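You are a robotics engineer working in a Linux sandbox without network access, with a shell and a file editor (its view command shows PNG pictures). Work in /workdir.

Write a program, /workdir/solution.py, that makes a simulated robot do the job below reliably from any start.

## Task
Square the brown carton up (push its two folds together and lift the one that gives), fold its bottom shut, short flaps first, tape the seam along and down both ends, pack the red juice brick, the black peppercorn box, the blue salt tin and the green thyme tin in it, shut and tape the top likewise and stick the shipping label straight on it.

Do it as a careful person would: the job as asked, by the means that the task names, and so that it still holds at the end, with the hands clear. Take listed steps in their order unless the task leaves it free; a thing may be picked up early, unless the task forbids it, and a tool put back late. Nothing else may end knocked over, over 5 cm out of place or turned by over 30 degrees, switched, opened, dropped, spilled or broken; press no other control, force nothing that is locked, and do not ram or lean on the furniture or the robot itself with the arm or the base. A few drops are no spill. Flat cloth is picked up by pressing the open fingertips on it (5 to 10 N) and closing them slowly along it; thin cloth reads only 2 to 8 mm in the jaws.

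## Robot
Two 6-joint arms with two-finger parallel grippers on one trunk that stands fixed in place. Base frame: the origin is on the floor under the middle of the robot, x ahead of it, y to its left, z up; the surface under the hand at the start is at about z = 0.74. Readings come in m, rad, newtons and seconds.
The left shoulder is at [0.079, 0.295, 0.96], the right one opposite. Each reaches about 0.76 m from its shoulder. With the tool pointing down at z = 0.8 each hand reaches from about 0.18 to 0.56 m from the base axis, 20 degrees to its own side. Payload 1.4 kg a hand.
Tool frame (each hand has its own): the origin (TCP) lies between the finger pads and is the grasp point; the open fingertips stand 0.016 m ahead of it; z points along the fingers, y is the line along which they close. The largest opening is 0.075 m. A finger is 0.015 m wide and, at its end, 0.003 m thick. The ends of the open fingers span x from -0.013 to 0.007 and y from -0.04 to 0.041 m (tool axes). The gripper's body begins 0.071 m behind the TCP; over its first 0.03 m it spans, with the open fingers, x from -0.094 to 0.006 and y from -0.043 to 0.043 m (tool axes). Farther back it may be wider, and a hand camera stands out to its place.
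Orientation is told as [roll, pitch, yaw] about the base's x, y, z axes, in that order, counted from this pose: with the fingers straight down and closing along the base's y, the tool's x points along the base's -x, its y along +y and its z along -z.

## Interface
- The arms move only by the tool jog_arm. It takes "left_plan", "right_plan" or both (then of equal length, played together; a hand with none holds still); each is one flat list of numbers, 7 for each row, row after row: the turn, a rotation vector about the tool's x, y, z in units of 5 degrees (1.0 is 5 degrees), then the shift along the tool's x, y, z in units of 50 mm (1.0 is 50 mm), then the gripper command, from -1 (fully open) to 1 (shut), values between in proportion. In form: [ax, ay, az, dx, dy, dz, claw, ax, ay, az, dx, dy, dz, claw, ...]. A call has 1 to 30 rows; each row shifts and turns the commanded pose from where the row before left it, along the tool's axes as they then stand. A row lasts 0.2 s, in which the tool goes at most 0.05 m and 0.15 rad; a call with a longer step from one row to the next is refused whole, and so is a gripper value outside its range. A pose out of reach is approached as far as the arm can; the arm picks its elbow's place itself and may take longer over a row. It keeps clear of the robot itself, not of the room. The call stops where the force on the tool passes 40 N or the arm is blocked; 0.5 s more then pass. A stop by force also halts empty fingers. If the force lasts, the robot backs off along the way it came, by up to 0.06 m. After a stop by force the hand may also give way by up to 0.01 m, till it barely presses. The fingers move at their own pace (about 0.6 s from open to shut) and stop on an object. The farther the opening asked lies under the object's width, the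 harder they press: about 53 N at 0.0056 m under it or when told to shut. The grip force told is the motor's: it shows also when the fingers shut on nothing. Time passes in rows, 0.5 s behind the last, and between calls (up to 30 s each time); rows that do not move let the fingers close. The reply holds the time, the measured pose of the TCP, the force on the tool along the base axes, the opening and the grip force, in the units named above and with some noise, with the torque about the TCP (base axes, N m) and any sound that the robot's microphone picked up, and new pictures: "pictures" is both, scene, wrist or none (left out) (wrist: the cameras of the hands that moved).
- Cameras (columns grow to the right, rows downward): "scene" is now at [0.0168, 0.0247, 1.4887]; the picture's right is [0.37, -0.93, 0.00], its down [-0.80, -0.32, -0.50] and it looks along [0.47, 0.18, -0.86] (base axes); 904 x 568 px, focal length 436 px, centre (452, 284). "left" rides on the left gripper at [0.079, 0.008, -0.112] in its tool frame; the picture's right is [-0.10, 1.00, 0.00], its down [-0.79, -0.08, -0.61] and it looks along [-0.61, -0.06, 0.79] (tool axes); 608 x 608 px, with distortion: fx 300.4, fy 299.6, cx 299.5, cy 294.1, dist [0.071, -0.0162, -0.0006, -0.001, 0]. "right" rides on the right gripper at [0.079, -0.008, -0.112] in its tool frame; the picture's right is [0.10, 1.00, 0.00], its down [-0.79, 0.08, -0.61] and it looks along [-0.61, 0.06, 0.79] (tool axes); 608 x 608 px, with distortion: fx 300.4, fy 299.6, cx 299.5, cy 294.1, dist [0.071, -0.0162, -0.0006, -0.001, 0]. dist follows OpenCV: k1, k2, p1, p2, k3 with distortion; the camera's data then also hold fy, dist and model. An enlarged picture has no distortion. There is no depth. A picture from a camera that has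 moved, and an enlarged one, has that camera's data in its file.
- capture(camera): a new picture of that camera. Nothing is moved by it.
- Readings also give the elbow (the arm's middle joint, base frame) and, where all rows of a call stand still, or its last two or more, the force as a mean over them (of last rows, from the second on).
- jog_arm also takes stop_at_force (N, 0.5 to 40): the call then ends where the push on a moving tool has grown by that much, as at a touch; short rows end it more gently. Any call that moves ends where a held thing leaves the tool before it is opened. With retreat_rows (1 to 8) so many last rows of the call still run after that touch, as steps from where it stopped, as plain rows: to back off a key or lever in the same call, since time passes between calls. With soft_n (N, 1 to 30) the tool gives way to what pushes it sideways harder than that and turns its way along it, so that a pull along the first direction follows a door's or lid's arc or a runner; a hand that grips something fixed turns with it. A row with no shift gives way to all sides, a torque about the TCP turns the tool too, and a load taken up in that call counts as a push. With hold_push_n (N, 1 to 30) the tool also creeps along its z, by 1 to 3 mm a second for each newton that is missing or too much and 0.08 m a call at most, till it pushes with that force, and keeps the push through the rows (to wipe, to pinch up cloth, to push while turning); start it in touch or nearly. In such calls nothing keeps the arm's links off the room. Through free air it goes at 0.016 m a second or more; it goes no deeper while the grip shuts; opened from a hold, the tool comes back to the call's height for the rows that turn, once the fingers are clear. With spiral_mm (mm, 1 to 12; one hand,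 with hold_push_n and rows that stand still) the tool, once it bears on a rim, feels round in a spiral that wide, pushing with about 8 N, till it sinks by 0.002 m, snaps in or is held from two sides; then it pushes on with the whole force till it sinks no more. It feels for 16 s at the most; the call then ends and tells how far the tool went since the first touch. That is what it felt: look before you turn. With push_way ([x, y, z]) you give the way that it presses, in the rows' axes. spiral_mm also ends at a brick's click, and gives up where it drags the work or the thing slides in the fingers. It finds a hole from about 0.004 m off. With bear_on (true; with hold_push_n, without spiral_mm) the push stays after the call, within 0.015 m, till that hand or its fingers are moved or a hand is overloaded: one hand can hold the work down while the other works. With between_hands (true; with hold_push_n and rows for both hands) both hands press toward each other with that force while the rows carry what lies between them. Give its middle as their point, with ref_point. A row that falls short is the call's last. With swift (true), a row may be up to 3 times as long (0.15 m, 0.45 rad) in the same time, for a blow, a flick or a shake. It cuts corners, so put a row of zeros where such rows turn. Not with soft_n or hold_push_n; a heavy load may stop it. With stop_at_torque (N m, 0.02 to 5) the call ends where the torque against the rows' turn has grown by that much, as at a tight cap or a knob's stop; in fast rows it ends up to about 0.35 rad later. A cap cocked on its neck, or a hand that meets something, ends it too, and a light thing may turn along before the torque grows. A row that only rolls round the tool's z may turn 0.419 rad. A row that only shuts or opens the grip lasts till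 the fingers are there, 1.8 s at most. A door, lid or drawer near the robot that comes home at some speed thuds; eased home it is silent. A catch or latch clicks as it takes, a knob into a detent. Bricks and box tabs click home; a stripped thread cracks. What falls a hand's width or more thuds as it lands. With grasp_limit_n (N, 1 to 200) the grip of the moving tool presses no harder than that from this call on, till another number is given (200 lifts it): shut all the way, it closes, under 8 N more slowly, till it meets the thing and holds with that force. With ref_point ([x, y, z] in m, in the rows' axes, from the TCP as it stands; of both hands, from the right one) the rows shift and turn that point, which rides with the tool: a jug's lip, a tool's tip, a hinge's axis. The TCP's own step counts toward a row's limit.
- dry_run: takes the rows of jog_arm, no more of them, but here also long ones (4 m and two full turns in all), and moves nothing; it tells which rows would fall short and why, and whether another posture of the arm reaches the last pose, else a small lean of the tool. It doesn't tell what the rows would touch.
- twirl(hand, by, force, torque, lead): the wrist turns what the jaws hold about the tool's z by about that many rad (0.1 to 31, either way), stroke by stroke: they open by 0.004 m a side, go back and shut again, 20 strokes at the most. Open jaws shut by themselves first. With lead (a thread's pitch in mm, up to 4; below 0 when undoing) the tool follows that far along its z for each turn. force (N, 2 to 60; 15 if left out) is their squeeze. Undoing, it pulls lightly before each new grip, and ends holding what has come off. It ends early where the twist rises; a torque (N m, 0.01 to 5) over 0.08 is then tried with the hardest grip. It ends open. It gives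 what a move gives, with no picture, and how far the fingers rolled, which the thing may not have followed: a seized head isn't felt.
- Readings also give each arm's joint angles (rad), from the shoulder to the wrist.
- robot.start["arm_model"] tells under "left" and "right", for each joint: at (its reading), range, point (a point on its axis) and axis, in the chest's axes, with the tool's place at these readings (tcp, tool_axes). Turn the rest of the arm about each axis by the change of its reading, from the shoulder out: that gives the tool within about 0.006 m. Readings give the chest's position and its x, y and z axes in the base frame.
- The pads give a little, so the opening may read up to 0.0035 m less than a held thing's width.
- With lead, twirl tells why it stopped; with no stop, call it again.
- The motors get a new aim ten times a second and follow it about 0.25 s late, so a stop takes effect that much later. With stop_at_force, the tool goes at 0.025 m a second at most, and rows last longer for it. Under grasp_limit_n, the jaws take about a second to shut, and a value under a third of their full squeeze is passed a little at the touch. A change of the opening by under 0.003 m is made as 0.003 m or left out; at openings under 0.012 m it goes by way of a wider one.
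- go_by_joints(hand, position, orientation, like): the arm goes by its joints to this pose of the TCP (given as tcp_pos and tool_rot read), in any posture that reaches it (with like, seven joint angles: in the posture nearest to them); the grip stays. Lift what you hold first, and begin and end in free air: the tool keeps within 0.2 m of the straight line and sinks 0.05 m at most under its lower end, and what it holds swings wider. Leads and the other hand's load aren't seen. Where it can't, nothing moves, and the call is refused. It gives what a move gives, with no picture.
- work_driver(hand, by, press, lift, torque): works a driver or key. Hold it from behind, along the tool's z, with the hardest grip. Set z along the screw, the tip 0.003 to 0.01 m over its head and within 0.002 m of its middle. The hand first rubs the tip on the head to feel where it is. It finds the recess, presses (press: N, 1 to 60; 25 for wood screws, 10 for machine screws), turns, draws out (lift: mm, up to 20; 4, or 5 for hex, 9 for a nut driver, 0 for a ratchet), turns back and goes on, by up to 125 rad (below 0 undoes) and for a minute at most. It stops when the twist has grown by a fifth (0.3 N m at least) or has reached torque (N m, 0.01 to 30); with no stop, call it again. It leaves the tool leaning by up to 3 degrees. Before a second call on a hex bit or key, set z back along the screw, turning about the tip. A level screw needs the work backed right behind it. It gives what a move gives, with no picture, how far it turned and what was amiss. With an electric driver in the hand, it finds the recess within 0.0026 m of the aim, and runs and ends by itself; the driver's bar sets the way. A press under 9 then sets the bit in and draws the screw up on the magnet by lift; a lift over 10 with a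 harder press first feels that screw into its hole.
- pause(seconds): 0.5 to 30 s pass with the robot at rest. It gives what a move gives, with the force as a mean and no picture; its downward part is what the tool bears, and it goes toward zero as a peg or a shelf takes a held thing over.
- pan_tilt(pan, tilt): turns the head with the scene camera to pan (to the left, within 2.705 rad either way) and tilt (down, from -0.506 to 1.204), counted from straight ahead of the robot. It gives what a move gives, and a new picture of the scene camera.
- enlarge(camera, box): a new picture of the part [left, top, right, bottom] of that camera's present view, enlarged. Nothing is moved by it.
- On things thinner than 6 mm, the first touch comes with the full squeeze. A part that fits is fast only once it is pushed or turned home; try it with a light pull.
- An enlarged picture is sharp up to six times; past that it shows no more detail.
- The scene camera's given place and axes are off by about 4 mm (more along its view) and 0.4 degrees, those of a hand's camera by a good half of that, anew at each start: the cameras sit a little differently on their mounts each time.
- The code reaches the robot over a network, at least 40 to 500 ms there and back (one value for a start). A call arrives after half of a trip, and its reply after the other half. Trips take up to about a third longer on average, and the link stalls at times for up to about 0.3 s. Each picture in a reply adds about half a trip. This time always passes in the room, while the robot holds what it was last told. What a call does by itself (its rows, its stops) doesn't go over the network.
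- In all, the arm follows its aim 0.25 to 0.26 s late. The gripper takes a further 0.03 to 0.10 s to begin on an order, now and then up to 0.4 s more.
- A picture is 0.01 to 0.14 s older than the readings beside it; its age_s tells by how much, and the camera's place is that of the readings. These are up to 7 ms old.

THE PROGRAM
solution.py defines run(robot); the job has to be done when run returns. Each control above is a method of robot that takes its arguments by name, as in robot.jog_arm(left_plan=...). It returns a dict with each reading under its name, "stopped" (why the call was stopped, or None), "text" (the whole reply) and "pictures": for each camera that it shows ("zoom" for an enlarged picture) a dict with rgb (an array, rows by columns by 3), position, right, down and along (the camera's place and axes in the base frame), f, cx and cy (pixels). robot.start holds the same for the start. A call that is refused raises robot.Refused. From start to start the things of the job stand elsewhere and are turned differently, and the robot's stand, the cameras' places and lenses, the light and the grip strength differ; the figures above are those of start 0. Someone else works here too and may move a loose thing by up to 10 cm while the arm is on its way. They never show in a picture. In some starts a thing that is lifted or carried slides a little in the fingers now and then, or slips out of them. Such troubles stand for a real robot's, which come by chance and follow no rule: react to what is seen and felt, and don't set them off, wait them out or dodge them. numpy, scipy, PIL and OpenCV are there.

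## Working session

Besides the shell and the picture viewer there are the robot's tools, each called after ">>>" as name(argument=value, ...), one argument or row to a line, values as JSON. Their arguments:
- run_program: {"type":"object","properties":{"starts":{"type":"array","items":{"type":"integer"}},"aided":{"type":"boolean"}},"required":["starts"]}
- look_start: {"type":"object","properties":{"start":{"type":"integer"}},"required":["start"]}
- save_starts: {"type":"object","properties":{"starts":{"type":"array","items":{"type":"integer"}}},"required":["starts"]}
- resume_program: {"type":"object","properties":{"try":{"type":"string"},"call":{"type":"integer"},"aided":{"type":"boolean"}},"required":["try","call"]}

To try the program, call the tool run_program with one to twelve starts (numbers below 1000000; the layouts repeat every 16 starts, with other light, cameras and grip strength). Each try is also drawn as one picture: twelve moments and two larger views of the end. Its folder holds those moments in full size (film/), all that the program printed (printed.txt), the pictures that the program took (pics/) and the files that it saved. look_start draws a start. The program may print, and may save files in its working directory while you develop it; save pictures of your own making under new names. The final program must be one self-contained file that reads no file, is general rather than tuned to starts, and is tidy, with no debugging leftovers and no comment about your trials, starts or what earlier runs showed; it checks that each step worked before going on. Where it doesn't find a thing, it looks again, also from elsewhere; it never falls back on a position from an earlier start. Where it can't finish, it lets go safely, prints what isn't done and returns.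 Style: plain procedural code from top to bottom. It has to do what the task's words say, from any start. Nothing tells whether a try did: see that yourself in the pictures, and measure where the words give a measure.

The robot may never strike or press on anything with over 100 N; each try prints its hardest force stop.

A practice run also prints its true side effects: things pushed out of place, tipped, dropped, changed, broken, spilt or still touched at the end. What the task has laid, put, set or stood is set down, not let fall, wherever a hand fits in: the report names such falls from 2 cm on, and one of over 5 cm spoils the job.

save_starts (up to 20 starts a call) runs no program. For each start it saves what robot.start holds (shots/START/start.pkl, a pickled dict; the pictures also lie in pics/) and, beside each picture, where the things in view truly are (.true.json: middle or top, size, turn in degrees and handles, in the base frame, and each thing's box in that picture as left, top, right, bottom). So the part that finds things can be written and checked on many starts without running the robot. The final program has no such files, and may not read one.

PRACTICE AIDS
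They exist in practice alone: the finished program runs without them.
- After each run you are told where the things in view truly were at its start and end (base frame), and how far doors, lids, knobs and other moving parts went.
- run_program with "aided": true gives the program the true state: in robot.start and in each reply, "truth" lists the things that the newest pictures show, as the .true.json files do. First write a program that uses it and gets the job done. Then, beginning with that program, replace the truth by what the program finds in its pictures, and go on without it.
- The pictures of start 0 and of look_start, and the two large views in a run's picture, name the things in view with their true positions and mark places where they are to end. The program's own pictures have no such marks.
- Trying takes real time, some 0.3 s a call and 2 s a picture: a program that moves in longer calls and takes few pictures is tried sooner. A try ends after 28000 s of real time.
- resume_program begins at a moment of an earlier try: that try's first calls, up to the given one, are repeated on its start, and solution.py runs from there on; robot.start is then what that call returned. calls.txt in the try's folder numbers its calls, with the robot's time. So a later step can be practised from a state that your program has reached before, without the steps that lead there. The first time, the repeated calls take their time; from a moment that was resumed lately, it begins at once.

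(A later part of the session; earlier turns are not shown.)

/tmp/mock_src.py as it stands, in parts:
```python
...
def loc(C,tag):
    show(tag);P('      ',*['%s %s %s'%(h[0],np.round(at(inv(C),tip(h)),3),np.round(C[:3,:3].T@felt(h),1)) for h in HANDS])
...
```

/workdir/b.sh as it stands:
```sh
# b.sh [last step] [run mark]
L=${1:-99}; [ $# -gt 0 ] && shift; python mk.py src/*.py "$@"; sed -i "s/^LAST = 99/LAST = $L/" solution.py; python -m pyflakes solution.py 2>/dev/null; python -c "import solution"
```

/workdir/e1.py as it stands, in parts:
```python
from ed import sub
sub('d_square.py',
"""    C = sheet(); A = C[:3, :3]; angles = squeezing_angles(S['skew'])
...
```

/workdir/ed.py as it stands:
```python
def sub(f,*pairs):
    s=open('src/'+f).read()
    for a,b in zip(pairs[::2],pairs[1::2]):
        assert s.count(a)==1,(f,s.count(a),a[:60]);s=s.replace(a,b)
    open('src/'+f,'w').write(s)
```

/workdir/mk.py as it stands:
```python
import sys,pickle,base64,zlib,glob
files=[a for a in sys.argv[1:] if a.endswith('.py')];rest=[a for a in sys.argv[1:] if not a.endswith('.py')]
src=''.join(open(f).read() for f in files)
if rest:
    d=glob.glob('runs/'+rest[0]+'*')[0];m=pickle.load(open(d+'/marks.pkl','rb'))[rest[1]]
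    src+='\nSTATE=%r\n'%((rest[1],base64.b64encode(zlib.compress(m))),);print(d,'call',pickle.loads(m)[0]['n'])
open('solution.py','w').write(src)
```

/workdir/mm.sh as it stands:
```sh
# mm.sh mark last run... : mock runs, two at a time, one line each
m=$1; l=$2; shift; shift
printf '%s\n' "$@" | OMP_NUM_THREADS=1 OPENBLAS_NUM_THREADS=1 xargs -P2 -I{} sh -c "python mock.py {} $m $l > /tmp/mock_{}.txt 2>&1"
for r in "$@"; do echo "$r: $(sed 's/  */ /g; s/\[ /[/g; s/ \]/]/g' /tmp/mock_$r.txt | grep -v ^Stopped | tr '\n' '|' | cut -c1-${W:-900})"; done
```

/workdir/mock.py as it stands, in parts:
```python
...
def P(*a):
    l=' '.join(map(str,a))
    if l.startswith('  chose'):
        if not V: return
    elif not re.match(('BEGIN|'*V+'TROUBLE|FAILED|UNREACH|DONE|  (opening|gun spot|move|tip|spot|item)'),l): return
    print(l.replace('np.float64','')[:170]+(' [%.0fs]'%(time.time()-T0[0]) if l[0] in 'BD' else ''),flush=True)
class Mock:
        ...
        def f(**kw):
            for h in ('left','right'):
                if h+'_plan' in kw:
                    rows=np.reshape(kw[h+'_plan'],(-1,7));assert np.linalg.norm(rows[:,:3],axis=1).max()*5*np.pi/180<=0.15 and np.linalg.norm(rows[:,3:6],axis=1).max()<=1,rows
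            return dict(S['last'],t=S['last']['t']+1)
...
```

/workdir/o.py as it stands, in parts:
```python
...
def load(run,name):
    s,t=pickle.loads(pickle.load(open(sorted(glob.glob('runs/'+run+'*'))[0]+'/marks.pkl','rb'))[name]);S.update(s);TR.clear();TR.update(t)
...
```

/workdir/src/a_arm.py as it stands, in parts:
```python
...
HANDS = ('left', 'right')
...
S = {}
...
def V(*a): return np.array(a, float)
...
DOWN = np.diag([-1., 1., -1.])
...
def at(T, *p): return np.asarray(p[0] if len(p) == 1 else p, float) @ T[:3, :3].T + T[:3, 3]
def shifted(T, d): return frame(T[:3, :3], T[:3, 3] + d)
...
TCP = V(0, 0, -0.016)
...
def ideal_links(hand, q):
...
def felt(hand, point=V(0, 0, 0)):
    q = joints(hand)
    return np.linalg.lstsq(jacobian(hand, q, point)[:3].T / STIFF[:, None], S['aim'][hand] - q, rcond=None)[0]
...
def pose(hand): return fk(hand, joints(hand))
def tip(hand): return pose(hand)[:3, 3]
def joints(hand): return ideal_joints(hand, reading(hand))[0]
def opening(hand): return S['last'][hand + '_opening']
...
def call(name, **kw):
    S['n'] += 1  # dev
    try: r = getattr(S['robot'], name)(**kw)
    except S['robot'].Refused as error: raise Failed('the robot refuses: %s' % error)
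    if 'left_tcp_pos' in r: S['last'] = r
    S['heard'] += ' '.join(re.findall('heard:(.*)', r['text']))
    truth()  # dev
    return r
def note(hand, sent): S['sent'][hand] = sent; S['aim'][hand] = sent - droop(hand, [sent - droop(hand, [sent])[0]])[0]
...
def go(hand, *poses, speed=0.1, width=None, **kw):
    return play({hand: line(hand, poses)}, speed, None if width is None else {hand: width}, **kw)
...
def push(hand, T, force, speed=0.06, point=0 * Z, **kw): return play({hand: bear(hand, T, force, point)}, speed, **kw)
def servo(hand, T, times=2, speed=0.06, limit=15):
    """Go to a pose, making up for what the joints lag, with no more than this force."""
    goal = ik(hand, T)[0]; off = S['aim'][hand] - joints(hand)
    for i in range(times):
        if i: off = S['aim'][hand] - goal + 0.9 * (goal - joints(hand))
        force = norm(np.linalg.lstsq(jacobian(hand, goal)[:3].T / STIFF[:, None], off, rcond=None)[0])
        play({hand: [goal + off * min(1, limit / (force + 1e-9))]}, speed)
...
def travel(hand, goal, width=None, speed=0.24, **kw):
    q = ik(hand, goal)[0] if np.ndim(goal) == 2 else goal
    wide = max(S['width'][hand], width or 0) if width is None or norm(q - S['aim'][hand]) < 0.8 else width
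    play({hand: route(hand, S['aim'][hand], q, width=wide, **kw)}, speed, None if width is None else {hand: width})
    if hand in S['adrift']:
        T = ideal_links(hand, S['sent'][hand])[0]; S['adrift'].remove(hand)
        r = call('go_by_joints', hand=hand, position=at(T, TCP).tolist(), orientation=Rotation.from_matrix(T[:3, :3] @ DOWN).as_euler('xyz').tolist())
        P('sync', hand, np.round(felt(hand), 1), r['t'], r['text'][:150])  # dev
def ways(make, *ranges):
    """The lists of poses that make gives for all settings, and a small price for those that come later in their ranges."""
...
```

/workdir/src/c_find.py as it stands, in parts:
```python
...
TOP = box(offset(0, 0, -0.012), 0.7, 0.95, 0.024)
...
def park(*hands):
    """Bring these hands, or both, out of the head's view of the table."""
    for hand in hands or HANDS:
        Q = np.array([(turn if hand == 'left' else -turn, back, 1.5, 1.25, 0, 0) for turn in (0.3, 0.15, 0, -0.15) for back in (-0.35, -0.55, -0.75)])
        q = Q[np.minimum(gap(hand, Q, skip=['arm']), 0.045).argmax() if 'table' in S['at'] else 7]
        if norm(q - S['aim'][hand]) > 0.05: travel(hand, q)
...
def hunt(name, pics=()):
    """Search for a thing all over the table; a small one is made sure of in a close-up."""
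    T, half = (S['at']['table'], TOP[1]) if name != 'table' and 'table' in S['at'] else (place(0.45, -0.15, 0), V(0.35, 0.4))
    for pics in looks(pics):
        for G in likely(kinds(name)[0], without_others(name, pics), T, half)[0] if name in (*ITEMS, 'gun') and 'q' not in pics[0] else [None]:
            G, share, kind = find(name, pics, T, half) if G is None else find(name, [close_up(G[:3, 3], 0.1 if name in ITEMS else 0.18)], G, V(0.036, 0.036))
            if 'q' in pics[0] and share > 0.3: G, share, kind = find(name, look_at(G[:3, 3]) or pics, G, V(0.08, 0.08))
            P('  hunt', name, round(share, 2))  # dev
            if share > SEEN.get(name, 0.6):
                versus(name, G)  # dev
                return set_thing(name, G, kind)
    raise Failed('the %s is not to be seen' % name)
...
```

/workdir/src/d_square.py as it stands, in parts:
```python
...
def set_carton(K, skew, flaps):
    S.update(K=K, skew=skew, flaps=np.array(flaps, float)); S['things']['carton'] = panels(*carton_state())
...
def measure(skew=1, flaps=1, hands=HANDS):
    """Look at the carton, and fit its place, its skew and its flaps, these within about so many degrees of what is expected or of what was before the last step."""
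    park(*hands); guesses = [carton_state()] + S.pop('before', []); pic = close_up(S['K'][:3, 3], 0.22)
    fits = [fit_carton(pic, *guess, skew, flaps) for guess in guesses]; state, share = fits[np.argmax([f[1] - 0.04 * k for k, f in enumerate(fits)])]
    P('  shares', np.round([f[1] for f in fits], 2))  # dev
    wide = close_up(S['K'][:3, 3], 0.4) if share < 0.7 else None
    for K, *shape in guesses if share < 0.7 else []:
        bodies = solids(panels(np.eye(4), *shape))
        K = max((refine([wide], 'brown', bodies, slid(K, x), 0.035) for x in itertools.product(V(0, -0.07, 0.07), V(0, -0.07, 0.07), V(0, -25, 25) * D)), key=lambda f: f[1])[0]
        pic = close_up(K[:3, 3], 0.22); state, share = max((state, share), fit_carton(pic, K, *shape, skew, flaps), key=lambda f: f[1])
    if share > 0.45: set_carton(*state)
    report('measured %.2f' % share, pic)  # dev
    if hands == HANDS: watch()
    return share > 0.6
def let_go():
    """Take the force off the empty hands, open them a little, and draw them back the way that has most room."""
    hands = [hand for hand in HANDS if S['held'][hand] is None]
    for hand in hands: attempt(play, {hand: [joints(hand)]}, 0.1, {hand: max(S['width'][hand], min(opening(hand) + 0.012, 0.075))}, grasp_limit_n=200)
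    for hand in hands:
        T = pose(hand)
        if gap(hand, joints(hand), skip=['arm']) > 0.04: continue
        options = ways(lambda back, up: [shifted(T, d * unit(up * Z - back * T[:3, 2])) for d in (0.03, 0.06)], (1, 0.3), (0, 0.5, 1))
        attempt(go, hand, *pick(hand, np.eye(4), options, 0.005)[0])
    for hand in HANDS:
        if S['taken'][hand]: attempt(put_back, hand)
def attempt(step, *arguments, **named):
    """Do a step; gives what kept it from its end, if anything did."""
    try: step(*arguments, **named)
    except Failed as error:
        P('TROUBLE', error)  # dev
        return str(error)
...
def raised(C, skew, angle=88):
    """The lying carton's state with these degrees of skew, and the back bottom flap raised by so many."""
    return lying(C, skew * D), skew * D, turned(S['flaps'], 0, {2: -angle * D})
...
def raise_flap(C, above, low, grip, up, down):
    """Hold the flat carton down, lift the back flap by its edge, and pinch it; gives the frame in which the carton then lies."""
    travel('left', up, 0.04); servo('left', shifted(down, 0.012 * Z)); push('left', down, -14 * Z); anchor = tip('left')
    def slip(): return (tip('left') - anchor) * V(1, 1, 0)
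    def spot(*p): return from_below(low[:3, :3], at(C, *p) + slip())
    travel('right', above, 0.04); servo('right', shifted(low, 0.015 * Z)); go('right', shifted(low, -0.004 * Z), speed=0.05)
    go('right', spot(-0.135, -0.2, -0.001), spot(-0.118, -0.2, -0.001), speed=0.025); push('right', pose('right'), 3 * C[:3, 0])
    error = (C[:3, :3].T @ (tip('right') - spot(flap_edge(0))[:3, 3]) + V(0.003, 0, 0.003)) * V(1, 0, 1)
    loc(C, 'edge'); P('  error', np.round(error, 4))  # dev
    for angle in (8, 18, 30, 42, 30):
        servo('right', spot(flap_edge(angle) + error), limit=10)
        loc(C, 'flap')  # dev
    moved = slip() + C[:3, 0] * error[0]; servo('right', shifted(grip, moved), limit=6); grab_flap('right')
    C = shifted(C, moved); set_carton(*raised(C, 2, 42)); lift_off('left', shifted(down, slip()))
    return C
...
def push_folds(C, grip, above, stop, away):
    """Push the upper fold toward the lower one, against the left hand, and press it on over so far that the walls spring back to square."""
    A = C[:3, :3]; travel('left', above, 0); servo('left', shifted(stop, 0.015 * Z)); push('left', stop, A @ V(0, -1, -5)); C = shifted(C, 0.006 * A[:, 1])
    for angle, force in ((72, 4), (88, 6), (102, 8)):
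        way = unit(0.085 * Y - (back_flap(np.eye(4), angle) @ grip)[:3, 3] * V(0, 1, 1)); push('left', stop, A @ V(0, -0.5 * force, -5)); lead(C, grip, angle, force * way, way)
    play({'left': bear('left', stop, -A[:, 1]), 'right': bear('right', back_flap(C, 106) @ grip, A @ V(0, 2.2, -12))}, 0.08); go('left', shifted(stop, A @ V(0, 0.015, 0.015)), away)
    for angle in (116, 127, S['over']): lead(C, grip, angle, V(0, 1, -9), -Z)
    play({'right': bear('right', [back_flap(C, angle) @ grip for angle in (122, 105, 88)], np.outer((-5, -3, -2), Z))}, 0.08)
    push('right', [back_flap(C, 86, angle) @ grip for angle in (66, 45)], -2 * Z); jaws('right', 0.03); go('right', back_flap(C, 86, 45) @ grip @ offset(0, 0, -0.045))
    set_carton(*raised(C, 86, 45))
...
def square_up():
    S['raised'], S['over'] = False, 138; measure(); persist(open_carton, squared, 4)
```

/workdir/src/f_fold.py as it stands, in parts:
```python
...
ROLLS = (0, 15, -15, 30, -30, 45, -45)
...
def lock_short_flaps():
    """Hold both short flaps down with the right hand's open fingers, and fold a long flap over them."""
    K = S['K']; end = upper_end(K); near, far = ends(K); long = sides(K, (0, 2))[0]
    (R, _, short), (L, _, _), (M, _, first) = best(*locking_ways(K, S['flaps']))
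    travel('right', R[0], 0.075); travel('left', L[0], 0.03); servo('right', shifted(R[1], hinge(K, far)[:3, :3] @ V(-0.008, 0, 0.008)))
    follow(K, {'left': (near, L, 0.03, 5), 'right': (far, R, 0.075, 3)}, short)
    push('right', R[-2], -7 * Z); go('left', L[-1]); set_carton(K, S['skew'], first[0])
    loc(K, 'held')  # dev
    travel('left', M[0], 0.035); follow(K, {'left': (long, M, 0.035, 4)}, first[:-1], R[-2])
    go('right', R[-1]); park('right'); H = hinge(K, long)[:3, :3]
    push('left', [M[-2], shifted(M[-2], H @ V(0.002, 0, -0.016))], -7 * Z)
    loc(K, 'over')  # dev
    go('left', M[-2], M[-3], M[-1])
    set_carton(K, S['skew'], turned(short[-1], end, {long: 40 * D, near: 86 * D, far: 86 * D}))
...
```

```bash
cd /workdir; sed -n '100,120p' runs/090_start22/log.txt | cut -c1-220; echo; grep -n "UNREACH\|TROUBLE\|!!" runs/090_start26/log.txt | head -12 | cut -c1-200; grep -B3 -A3 "T edge" runs/090_start26/log.txt | head -20 | cut -c1-200
```

```text
  chose left [-0.108, -0.07, 48, 0, 90] 0.008 {}
  chose left [45, -60, -120, -0.06] 0.008 {}
  chose right [-1, 0, 126, 48] 0.015 {}
  chose left [-0.1, 20, -60, 180] 0.02 {}
  chose left [-0.108, -0.07, 48, 0, 90] 0.008 {}
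  chose left [45, -60, -120, -0.06] 0.008 {}
#105 t=156.7 l p=[ 0.472  -0.0201  0.796 ] F=[ 0.6 -0.5 -2.1] o=0.0401
#106 t=158.0 l p=[ 0.4829 -0.0255  0.7689] F=[ 0.7 -0.9 -3.4] o=0.0401
#107 t=158.8 l p=[ 0.4768 -0.0223  0.7593] F=[ 0.2 -0.6 -2.1] o=0.0401
#108 t=160.9 l p=[ 0.4714 -0.0187  0.7516] F=[  0.7  -0.7 -15.1] o=0.0401
#109 t=164.9 r p=[ 0.3963 -0.1539  0.7968] F=[ 1.  -0.3 -0.8] o=0.0401
#110 t=166.3 r p=[ 0.3946 -0.1549  0.768 ] F=[ 0.1 -0.5 -0.1] o=0.0401
#111 t=167.2 r p=[ 0.3951 -0.1536  0.7678] F=[-1.6 -0.7  1.5] o=0.0401
#112 t=168.2 r p=[ 0.3956 -0.1551  0.7561] F=[ 5.1  0.3 -4.5] o=0.0398
#113 t=170.1 r p=[ 0.4035 -0.1515  0.757 ] F=[ 24.9   1.  -22.5] o=0.0401 stopped in row 6 (right hand): the force on the tool passed its limit at 40 N (the readings are from after the stop); the commanded pose is now th
!! stopped in row 6 (right hand): the force on the tool passed its limit at 40 N (the readings are from after the stop); the commanded pose is now the measured one
   ft [2.1, -0.2, -0.4] [-1.1, 1.1, 0.6]
TROUBLE stopped in row 6 (right hand): the force on the tool passed its limit at 40 N (the readings are from after the stop); the commanded pose is now the measured one
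#114 t=171.2 l p=[ 0.4738 -0.02    0.754 ] F=[-0.2 -0.   0. ] o=0.0520
#115 t=172.3 r p=[ 0.4069 -0.15    0.7613] F=[ 0.1 -0.1 -1.3] o=0.0520
  chose left [1, 0] 0.005 {}

258:TROUBLE the walls do not give
510:!! None
512:TROUBLE out of reach
518:!! None
520:TROUBLE out of reach
522:!! None
524:TROUBLE out of reach
527:UNREACHABLE left [ 2.0089 -0.402   1.2462  2.7067 -1.0916  1.952 ] -1.1716981825538595
529:!! None
531:TROUBLE out of reach
#132 t=202.9 r p=[ 0.3359 -0.317   0.7534] F=[ 4.2  2.1 -3.8] o=0.0397
#133 t=204.7 r p=[ 0.3577 -0.3141  0.7543] F=[ 6.   3.6 -5.3] o=0.0399
#134 t=205.5 r p=[ 0.3583 -0.3154  0.7553] F=[ 4.1  1.3 -1.4] o=0.0399
   T edge ([0.443, -0.107, 0.742], -82.0, 0) 
       l [-0.016 -0.084  0.018] [  1.2  -0.8 -13.3] r [-0.112 -0.196  0.015] [ 4.3  0.7 -1.4]
  error [ 0.004   0.     -0.0026]
#135 t=206.6 r p=[ 0.3586 -0.3145  0.7664] F=[ 4.2  1.2 -0.8] o=0.0399
```

```bash
cd /workdir; sed -n '500,532p' runs/090_start26/log.txt | cut -c1-260
```

```text
   T turn ([0.389, -0.121, 0.874], -23.0, 93) bbf:4 fbf:5 lbf:60 lw:90 rbf:59 rw:90
       l [ 0.044 -0.047 -0.112] [-0.6 -5.6 10.6] r [-0.028 -0.327 -0.274] [-1.5  0.3  1.1]
#329 t=496.3 l p=[ 0.3598 -0.0904  0.9834] F=[ -1.4  -7.1 -11.3] o=0.0097
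   T turn ([0.393, -0.118, 0.876], -23.0, 94) bbf:4 fbf:5 lbf:60 lw:90 rbf:59 rw:90
       l [ 0.039 -0.041 -0.115] [-1.5 -7.1 11.3] r [-0.028 -0.327 -0.274] [-1.5  0.3  1.1]
#330 t=497.5 l p=[ 0.3632 -0.0875  0.9866] F=[ -0.7  -8.9 -11.9] o=0.0139
   T turn ([0.396, -0.117, 0.878], -23.0, 95) bbf:4 fbf:5 lbf:60 ltf:-3 lw:90 rbf:59 rw:90
       l [ 0.038 -0.037 -0.118] [-2.8 -8.5 11.9] r [-0.028 -0.327 -0.274] [-1.5  0.3  1.1]
#331 t=499.3 l p=[ 0.3622 -0.0997  0.9874] F=[-0.2 -2.9 -5.5] o=0.0069
#332 t=501.4 l p=[ 0.3653 -0.093   0.9969] F=[ 0.2 -6.8 -8.7] o=0.0202 left hand out of reach, approached as far as the arm can: row 1 (row 1: the arm can't take that pose from this posture; short by 0.0 m and 0.105 rad)
!! None
   ft [-1.4, 1.3, 1.5] [1.0, -0.5, 0.2]
TROUBLE out of reach
#333 t=502.4 l p=[ 0.3634 -0.0912  0.9938] F=[-5.6  4.8  0.7] o=0.0321
#334 t=503.2 r p=[ 0.3102 -0.3802  1.1432] F=[ 0.1 -0.  -0.2] o=0.0323
  chose left [1, 0] 0.005 {}
#335 t=504.6 l p=[ 0.3332 -0.0578  1.0322] F=[-6.4  5.1  0.4] o=0.0321
#336 t=507.8 l p=[0.2259 0.3532 1.1842] F=[-114.8    3.2   28.1] o=0.0321 left hand out of reach, approached as far as the arm can: row 12 (row 12: joint 4 at its end (1 is at the shoulder); short by 0.008 m and 0.017 rad)
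!! None
   ft [2.2, 0.0, -3.0] [0.1, 1.3, -0.5]
TROUBLE out of reach
#337 t=508.8 l p=[0.2213 0.352  1.1676] F=[-7.9 -2.5  9.7] o=0.0441 left hand out of reach, approached as far as the arm can: row 2 (row 2: joint 4 at its end (1 is at the shoulder); short by 0.013 m and 0.035 rad)
!! None
   ft [-1.0, -0.7, 1.4] [0.3, 1.7, -1.2]
TROUBLE out of reach
#338 t=510.1 r p=[ 0.31   -0.3807  1.1432] F=[-0. -0.  0.] o=0.0443
  chose left [0.3, 1] -1.1172 {'reach': ((-1.17), 1, [2.0, -0.4, 1.2, 2.7, -1.1, 2.0]), 'table': ((0.001), 0)}
UNREACHABLE left [ 2.0089 -0.402   1.2462  2.7067 -1.0916  1.952 ] -1.1716981825538595
#339 t=510.9 l p=[0.2203 0.354  1.1665] F=[-43.9   6.6  35.1] o=0.0441 left hand out of reach, approached as far as the arm can: row 1 (row 1: joint 4 at its end (1 is at the shoulder); short by 0.004 m and 0.017 rad)
!! None
   ft [-0.3, 0.3, 0.7] [0.2, 1.3, -0.6]
TROUBLE out of reach
#340 t=512.4 l p=[0.2824 0.3418 1.1611] F=[-12.5   3.7   1.7] o=0.0441
```

```bash
cd /workdir; grep -A22 "^def locking_ways" old/src_087/f_fold.py | cut -c1-260; grep -n "chose\|T held\|T fold\|T over" runs/090_start26/log.txt | sed -n '/held/,$p' | head -14 | cut -c1-200; cat ed.py
```

```text
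def locking_ways(K, flaps):
    end = upper_end(K); near, far = ends(K); long = sides(K, (0, 2))[0]; a, b = flaps[end, [near, far]] / D
    steps = states(flaps, end, (near, far), (a, b), (65, b + 3), (80, b + 10), (92, 68), (92, 82), (92, 92))
    way = np.sign(hinge(K, far)[:3, 1] @ hinge(K, long)[:3, 0])
    R, rating = sweep('right', K, far, steps, 0.075, 0.067, [(p, 0) for p in (0, -15)], -way * V(20, 25, 15, 10), [way * 0.025], away=0.1 * Z); yield R, rating, steps
    L, rating = sweep('left', K, near, steps, 0.03, 0.05, [(p, p) for p in (45, 55, 35)], ROLLS, way * V(0.012, 0.022), R[-3:-1]); yield L, rating, steps
    steps = [turned(steps[-1], end, {long: a}) for a in np.linspace(flaps[end, long], 75 * D, 7)]
    L, rating = sweep('left', K, long, steps, 0.035, 0.055, [(p, p) for p in (45, 55, 35, 20)], ROLLS, (0, 0.015, -0.015), R[-2]); yield L, rating, steps
def lock_short_flaps():
    """Hold both short flaps down with the right hand's open fingers, and fold a long flap over them."""
    K = S['K']; end = upper_end(K); near, far = ends(K); long = sides(K, (0, 2))[0]
    (R, _, short), (L, _, _), (M, _, first) = best(*locking_ways(K, S['flaps']))
    travel('right', R[0], 0.075); travel('left', L[0], 0.03); servo('right', shifted(R[1], hinge(K, far)[:3, :3] @ V(-0.008, 0, 0.008)))
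    follow(K, {'left': (near, L, 0.03, 5), 'right': (far, R, 0.075, 3)}, short)
    push('right', R[-2], -7 * Z); go('left', L[-1]); set_carton(K, S['skew'], first[0])
    loc(K, 'held')  # dev
    travel('left', M[0], 0.035); follow(K, {'left': (long, M, 0.035, 5)}, first, R[-2])
    go('right', R[-1]); park('right'); H = hinge(K, long)[:3, :3]
    push('left', shifted(M[-2], H @ V(0.002, 0, -0.016)), -8 * Z)
    loc(K, 'over')  # dev
    go('left', M[-2], M[-3], M[-1])
    set_carton(K, S['skew'], turned(short[-1], end, {long: 40 * D, near: 86 * D, far: 86 * D}))
def shutting_ways(K, flaps):
402:   T held ([0.386, -0.128, 0.869], -20.0, 90) bbf:-49 lbf:98 lw:88 rbf:97 rw:88
406:   T fold ([0.386, -0.128, 0.869], -20.0, 90) bbf:-49 lbf:100 lw:88 rbf:98 rw:88
409:   T fold ([0.386, -0.126, 0.869], -20.0, 90) bbf:-36 lbf:100 lw:88 rbf:99 rw:88
412:   T fold ([0.386, -0.127, 0.869], -20.0, 90) bbf:-15 lbf:101 lw:87 rbf:99 rw:87
415:   T fold ([0.386, -0.127, 0.869], -20.0, 90) bbf:8 lbf:101 lw:87 rbf:99 rw:87
418:   T fold ([0.386, -0.127, 0.869], -20.0, 90) bbf:30 lbf:101 lw:87 rbf:99 rw:87
421:   T fold ([0.385, -0.129, 0.869], -20.0, 90) bbf:49 ftf:2 lbf:101 lw:87 rbf:99 rw:87
426:   T over ([0.371, -0.188, 0.869], -17.0, 90) bbf:5 lbf:60 lw:89 rbf:66 rw:89
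435:  chose left [-45, 0.04, 90] 0.0094 {'reach': ((0.09), 0, [-1.3, 0.8, 0.6, 1.2, 0.7, -0.8])}
436:  chose right [-45, 0, 90] 0.01 {}
462:  chose left [-30, 0.04, 90] 0.01 {}
463:  chose right [-60, 0, 90] 0.0052 {'carton': ((0.005), 5)}
489:  chose left [-30, 0.04, 90] 0.01 {}
490:  chose right [-60, 0, 90] 0.0014 {'reach': ((0.01), 5, [0.9, 0.7, 1.3, 1.5, -1.1, 1.1]), 'carton': ((0.005), 1)}
def sub(f,*pairs):
    s=open('src/'+f).read()
    for a,b in zip(pairs[::2],pairs[1::2]):
        assert s.count(a)==1,(f,s.count(a),a[:60]);s=s.replace(a,b)
    open('src/'+f,'w').write(s)
```

```bash
cd /workdir; cp -r src old/src_090; cat > /tmp/e.py <<'EOF'
from ed import sub
sub('f_fold.py', "np.linspace(flaps[end, long], 75 * D, 7)]", "np.linspace(flaps[end, long], 73 * D, 8)]",
 "[(p, p) for p in (45, 55, 35, 20)], ROLLS, (0, 0.015, -0.015), R[-2])", "[(p, p) for p in (45, 55, 35, 65)], ROLLS, (0, 0.02, -0.02, 0.04, -0.04), R[-2])",
 "(long, M, 0.035, 4)}, first[:-1], R[-2])", "(long, M, 0.035, 5)}, first, R[-2])",
 "push('left', [M[-2], shifted(M[-2], H @ V(0.002, 0, -0.016))], -7 * Z)", "push('left', shifted(M[-2], H @ V(0.002, 0, -0.016)), -8 * Z)")
sub('d_square.py', """servo('right', shifted(low, 0.015 * Z)); go('right', shifted(low, -0.004 * Z), speed=0.05)
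    go('right', spot(-0.135, -0.2, -0.001), spot(-0.118, -0.2, -0.001), speed=0.025); push('right', pose('right'), 3 * C[:3, 0])
""", """servo('right', shifted(low, 0.012 * Z)); push('right', low, -3 * Z, 0.04); floor = tip('right')[2] - low[2, 3]
    go('right', shifted(low, 0.012 * Z))
    for x in (-0.14, -0.13, -0.12):
        servo('right', spot(x, -0.2, floor + 0.003), speed=0.03, limit=5)
        loc(C, 'slide %.4f' % floor)  # dev
    push('right', pose('right'), 3.5 * C[:3, 0] - 1.5 * Z)
""", "go('left', shifted(stop, A @ V(0, 0.015, 0.015)), away)", "go('left', shifted(stop, A @ V(0, 0.015, 0.015)), away)\n    set_carton(*raised(C, 106)); park('left')",
 "S['raised'], S['over'] = False, 138", "S['raised'], S['over'] = False, 135",
 """    for hand in hands: attempt(play, {hand: [joints(hand)]}, 0.1, {hand: max(S['width'][hand], min(opening(hand) + 0.012, 0.075))}, grasp_limit_n=200)
""", """    for hand in HANDS: attempt(settle, hand, joints(hand))
    for hand in hands: attempt(jaws, hand, max(S['width'][hand], min(opening(hand) + 0.012, 0.075)), grasp_limit_n=200)
""", "np.argmax([f[1] - 0.04 * k for k, f in enumerate(fits)])", "np.argmax([f[1] - 0.01 * k for k, f in enumerate(fits)])", "return share > 0.6\ndef let_go", "return share > 0.68\ndef let_go")
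sub('a_arm.py', """    if hand in S['adrift']:
        T = ideal_links(hand, S['sent'][hand])[0]; S['adrift'].remove(hand)
        r = call('go_by_joints', hand=hand, position=at(T, TCP).tolist(), orientation=Rotation.from_matrix(T[:3, :3] @ DOWN).as_euler('xyz').tolist())
        P('sync', hand, np.round(felt(hand), 1), r['t'], r['text'][:150])  # dev
""", """    if hand in S['adrift']: settle(hand, S['sent'][hand]); S['adrift'].remove(hand)
def settle(hand, q):
    \"\"\"Tell the robot outright where the hand is to stand, as rows only say how it moves.\"\"\"
    T = ideal_links(hand, q)[0]; turn = Rotation.from_matrix(T[:3, :3] @ DOWN).as_euler('xyz')
    call('go_by_joints', hand=hand, position=at(T, TCP).tolist(), orientation=turn.tolist(), like=list(S['last'][hand + '_joint angles'])); note(hand, q)
    P('sync', hand, np.round(felt(hand), 1), S['last']['t'], S['last']['text'][:150])  # dev
""")
sub('c_find.py', "T, half = (S['at']['table'], TOP[1]) if name", "T, half = (S['at']['table'], TOP[1] - 0.03) if name")
EOF
python /tmp/e.py; grep -n "joint angles\|go_by_joints" mock.py | head; python - <<'EOF'
import pickle
s=pickle.load(open('/workdir/shots/6/start.pkl','rb'));print([k for k in s], type(s['left_joint angles']))
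EOF
```

```text
['stopped', 'text', 't', 'left_tcp_pos', 'left_tool_rot', 'left_ft_force', 'left_moment', 'left_opening', 'left_finger_force', 'left_joint angles', 'left_elbow', 'right_tcp_pos', 'right_tool_rot', 'right_ft_force', 'right_moment', 'right_opening', 'right_finger_force', 'right_joint angles', 'right_elbow', 'chest position', 'chest axes', 'head pan, tilt', 'pictures', 'arm_model'] <class 'list'>
```

```bash
cd /workdir; grep -n "def \|joint" mock.py | head -20; sed -i "s/r\[h+'_opening'\]/r[h+'_joint angles']=[0]*7;r[h+'_opening']/" mock.py; sh b.sh 99; time sh mm.sh s1 99 089_start22 088_start23
```

```text
9:def P(*a):
17:    def __getattr__(self,n):
18:        def f(**kw):
26:def bear(hand,T,force=0,point=0): return list(G['ik'](hand,np.reshape(T,(-1,4,4)))[0])
27:def measure(skew=1,flaps=1,hands=G['HANDS']):
29:def roll(H,into,step,goal,tilt,hold):
32:G.update(P=P,joints=lambda h:S['aim'][h],bear=bear,measure=measure,roll=roll,**dict.fromkeys('locate check watch look close_up loc show gun lab mark label_lies report versus turn_head'.split(),nop),begin=nop,restore=lambda:S['step'],LAST=int(sys.argv[3]) if len(sys.argv)>3 else 99)
34:def best(*rated):
089_start22:  opening [0.48 0.07] 8 1 []| gun spot [0.556 -0.279] 11 0.6 ready -72.1| opening spot [0.48 0.07] 8 1| move left [0.415 -0.025 0.868] 162 0.59| low crease_flap [0.4]| gun spot [0.61 -0.264] 60 1 ready 1.0| tip [0.43 0.] 0.8151951847640597| move right [0.43 -0.045 0.795] 157 0.9| low crease_flap [0.4]|UNREACHABLE left [-0.4902 1.0423 0.578 1.5392 -0.3609 -1.7004] -0.00418152464739574|DONE [62s]|
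088_start23:  opening [0.46 -0.13] 0 0.62 []| gun spot [0.503 -0.471] 4 0.6 ready -69.6| opening spot [0.46 -0.13] 0 0.62| move left [0.4 -0.005 0.868] 162 1.0| low crease_flap [0.4]| gun spot [0.228 -0.428] 21 0.49 ready 0.8| tip [0.4 0.] 1| move right [0.43 -0.005 0.795] -23 0.9| low put_in [-158.5, 1.0]|TROUBLE the hands cannot reach that|Traceback (most recent call last):| File "/workdir/mock.py", line 40, in <module>| G['run'](S['robot'])| ~~~~~~~~^^^^^^^^^^^^| File "sol", line 1340, in run| File "sol", line 658, in attempt| File "sol", line 1259, in pack| File "sol", line 667, in persist| File "sol", line 647, in let_go| File "sol", line 658, in attempt| File "sol", line 253, in settle|KeyError: 'left_joint angles'|
real	1m45.157s
user	2m42.402s
sys	0m3.899s
```

```bash
cd /workdir; sed -n '12,25p' mock.py | cut -c1-220
```

```text
        if not V: return
    elif not re.match(('BEGIN|'*V+'TROUBLE|FAILED|UNREACH|DONE|  (opening|gun spot|move|tip|spot|item)'),l): return
    print(l.replace('np.float64','')[:170]+(' [%.0fs]'%(time.time()-T0[0]) if l[0] in 'BD' else ''),flush=True)
class Mock:
    class Refused(Exception): pass
    def __getattr__(self,n):
        def f(**kw):
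            for h in ('left','right'):
                if h+'_plan' in kw:
                    rows=np.reshape(kw[h+'_plan'],(-1,7));assert np.linalg.norm(rows[:,:3],axis=1).max()*5*np.pi/180<=0.15 and np.linalg.norm(rows[:,3:6],axis=1).max()<=1,rows
            return dict(S['last'],t=S['last']['t']+1)
        return f
S['last']={'t':0,'text':'','stopped':None,'left_tcp_pos':0,'left_opening':0.003,'right_opening':0.003};S['robot']=Mock()
G['TRUE']={h:S['aim'][h] for h in S['aim']}
```

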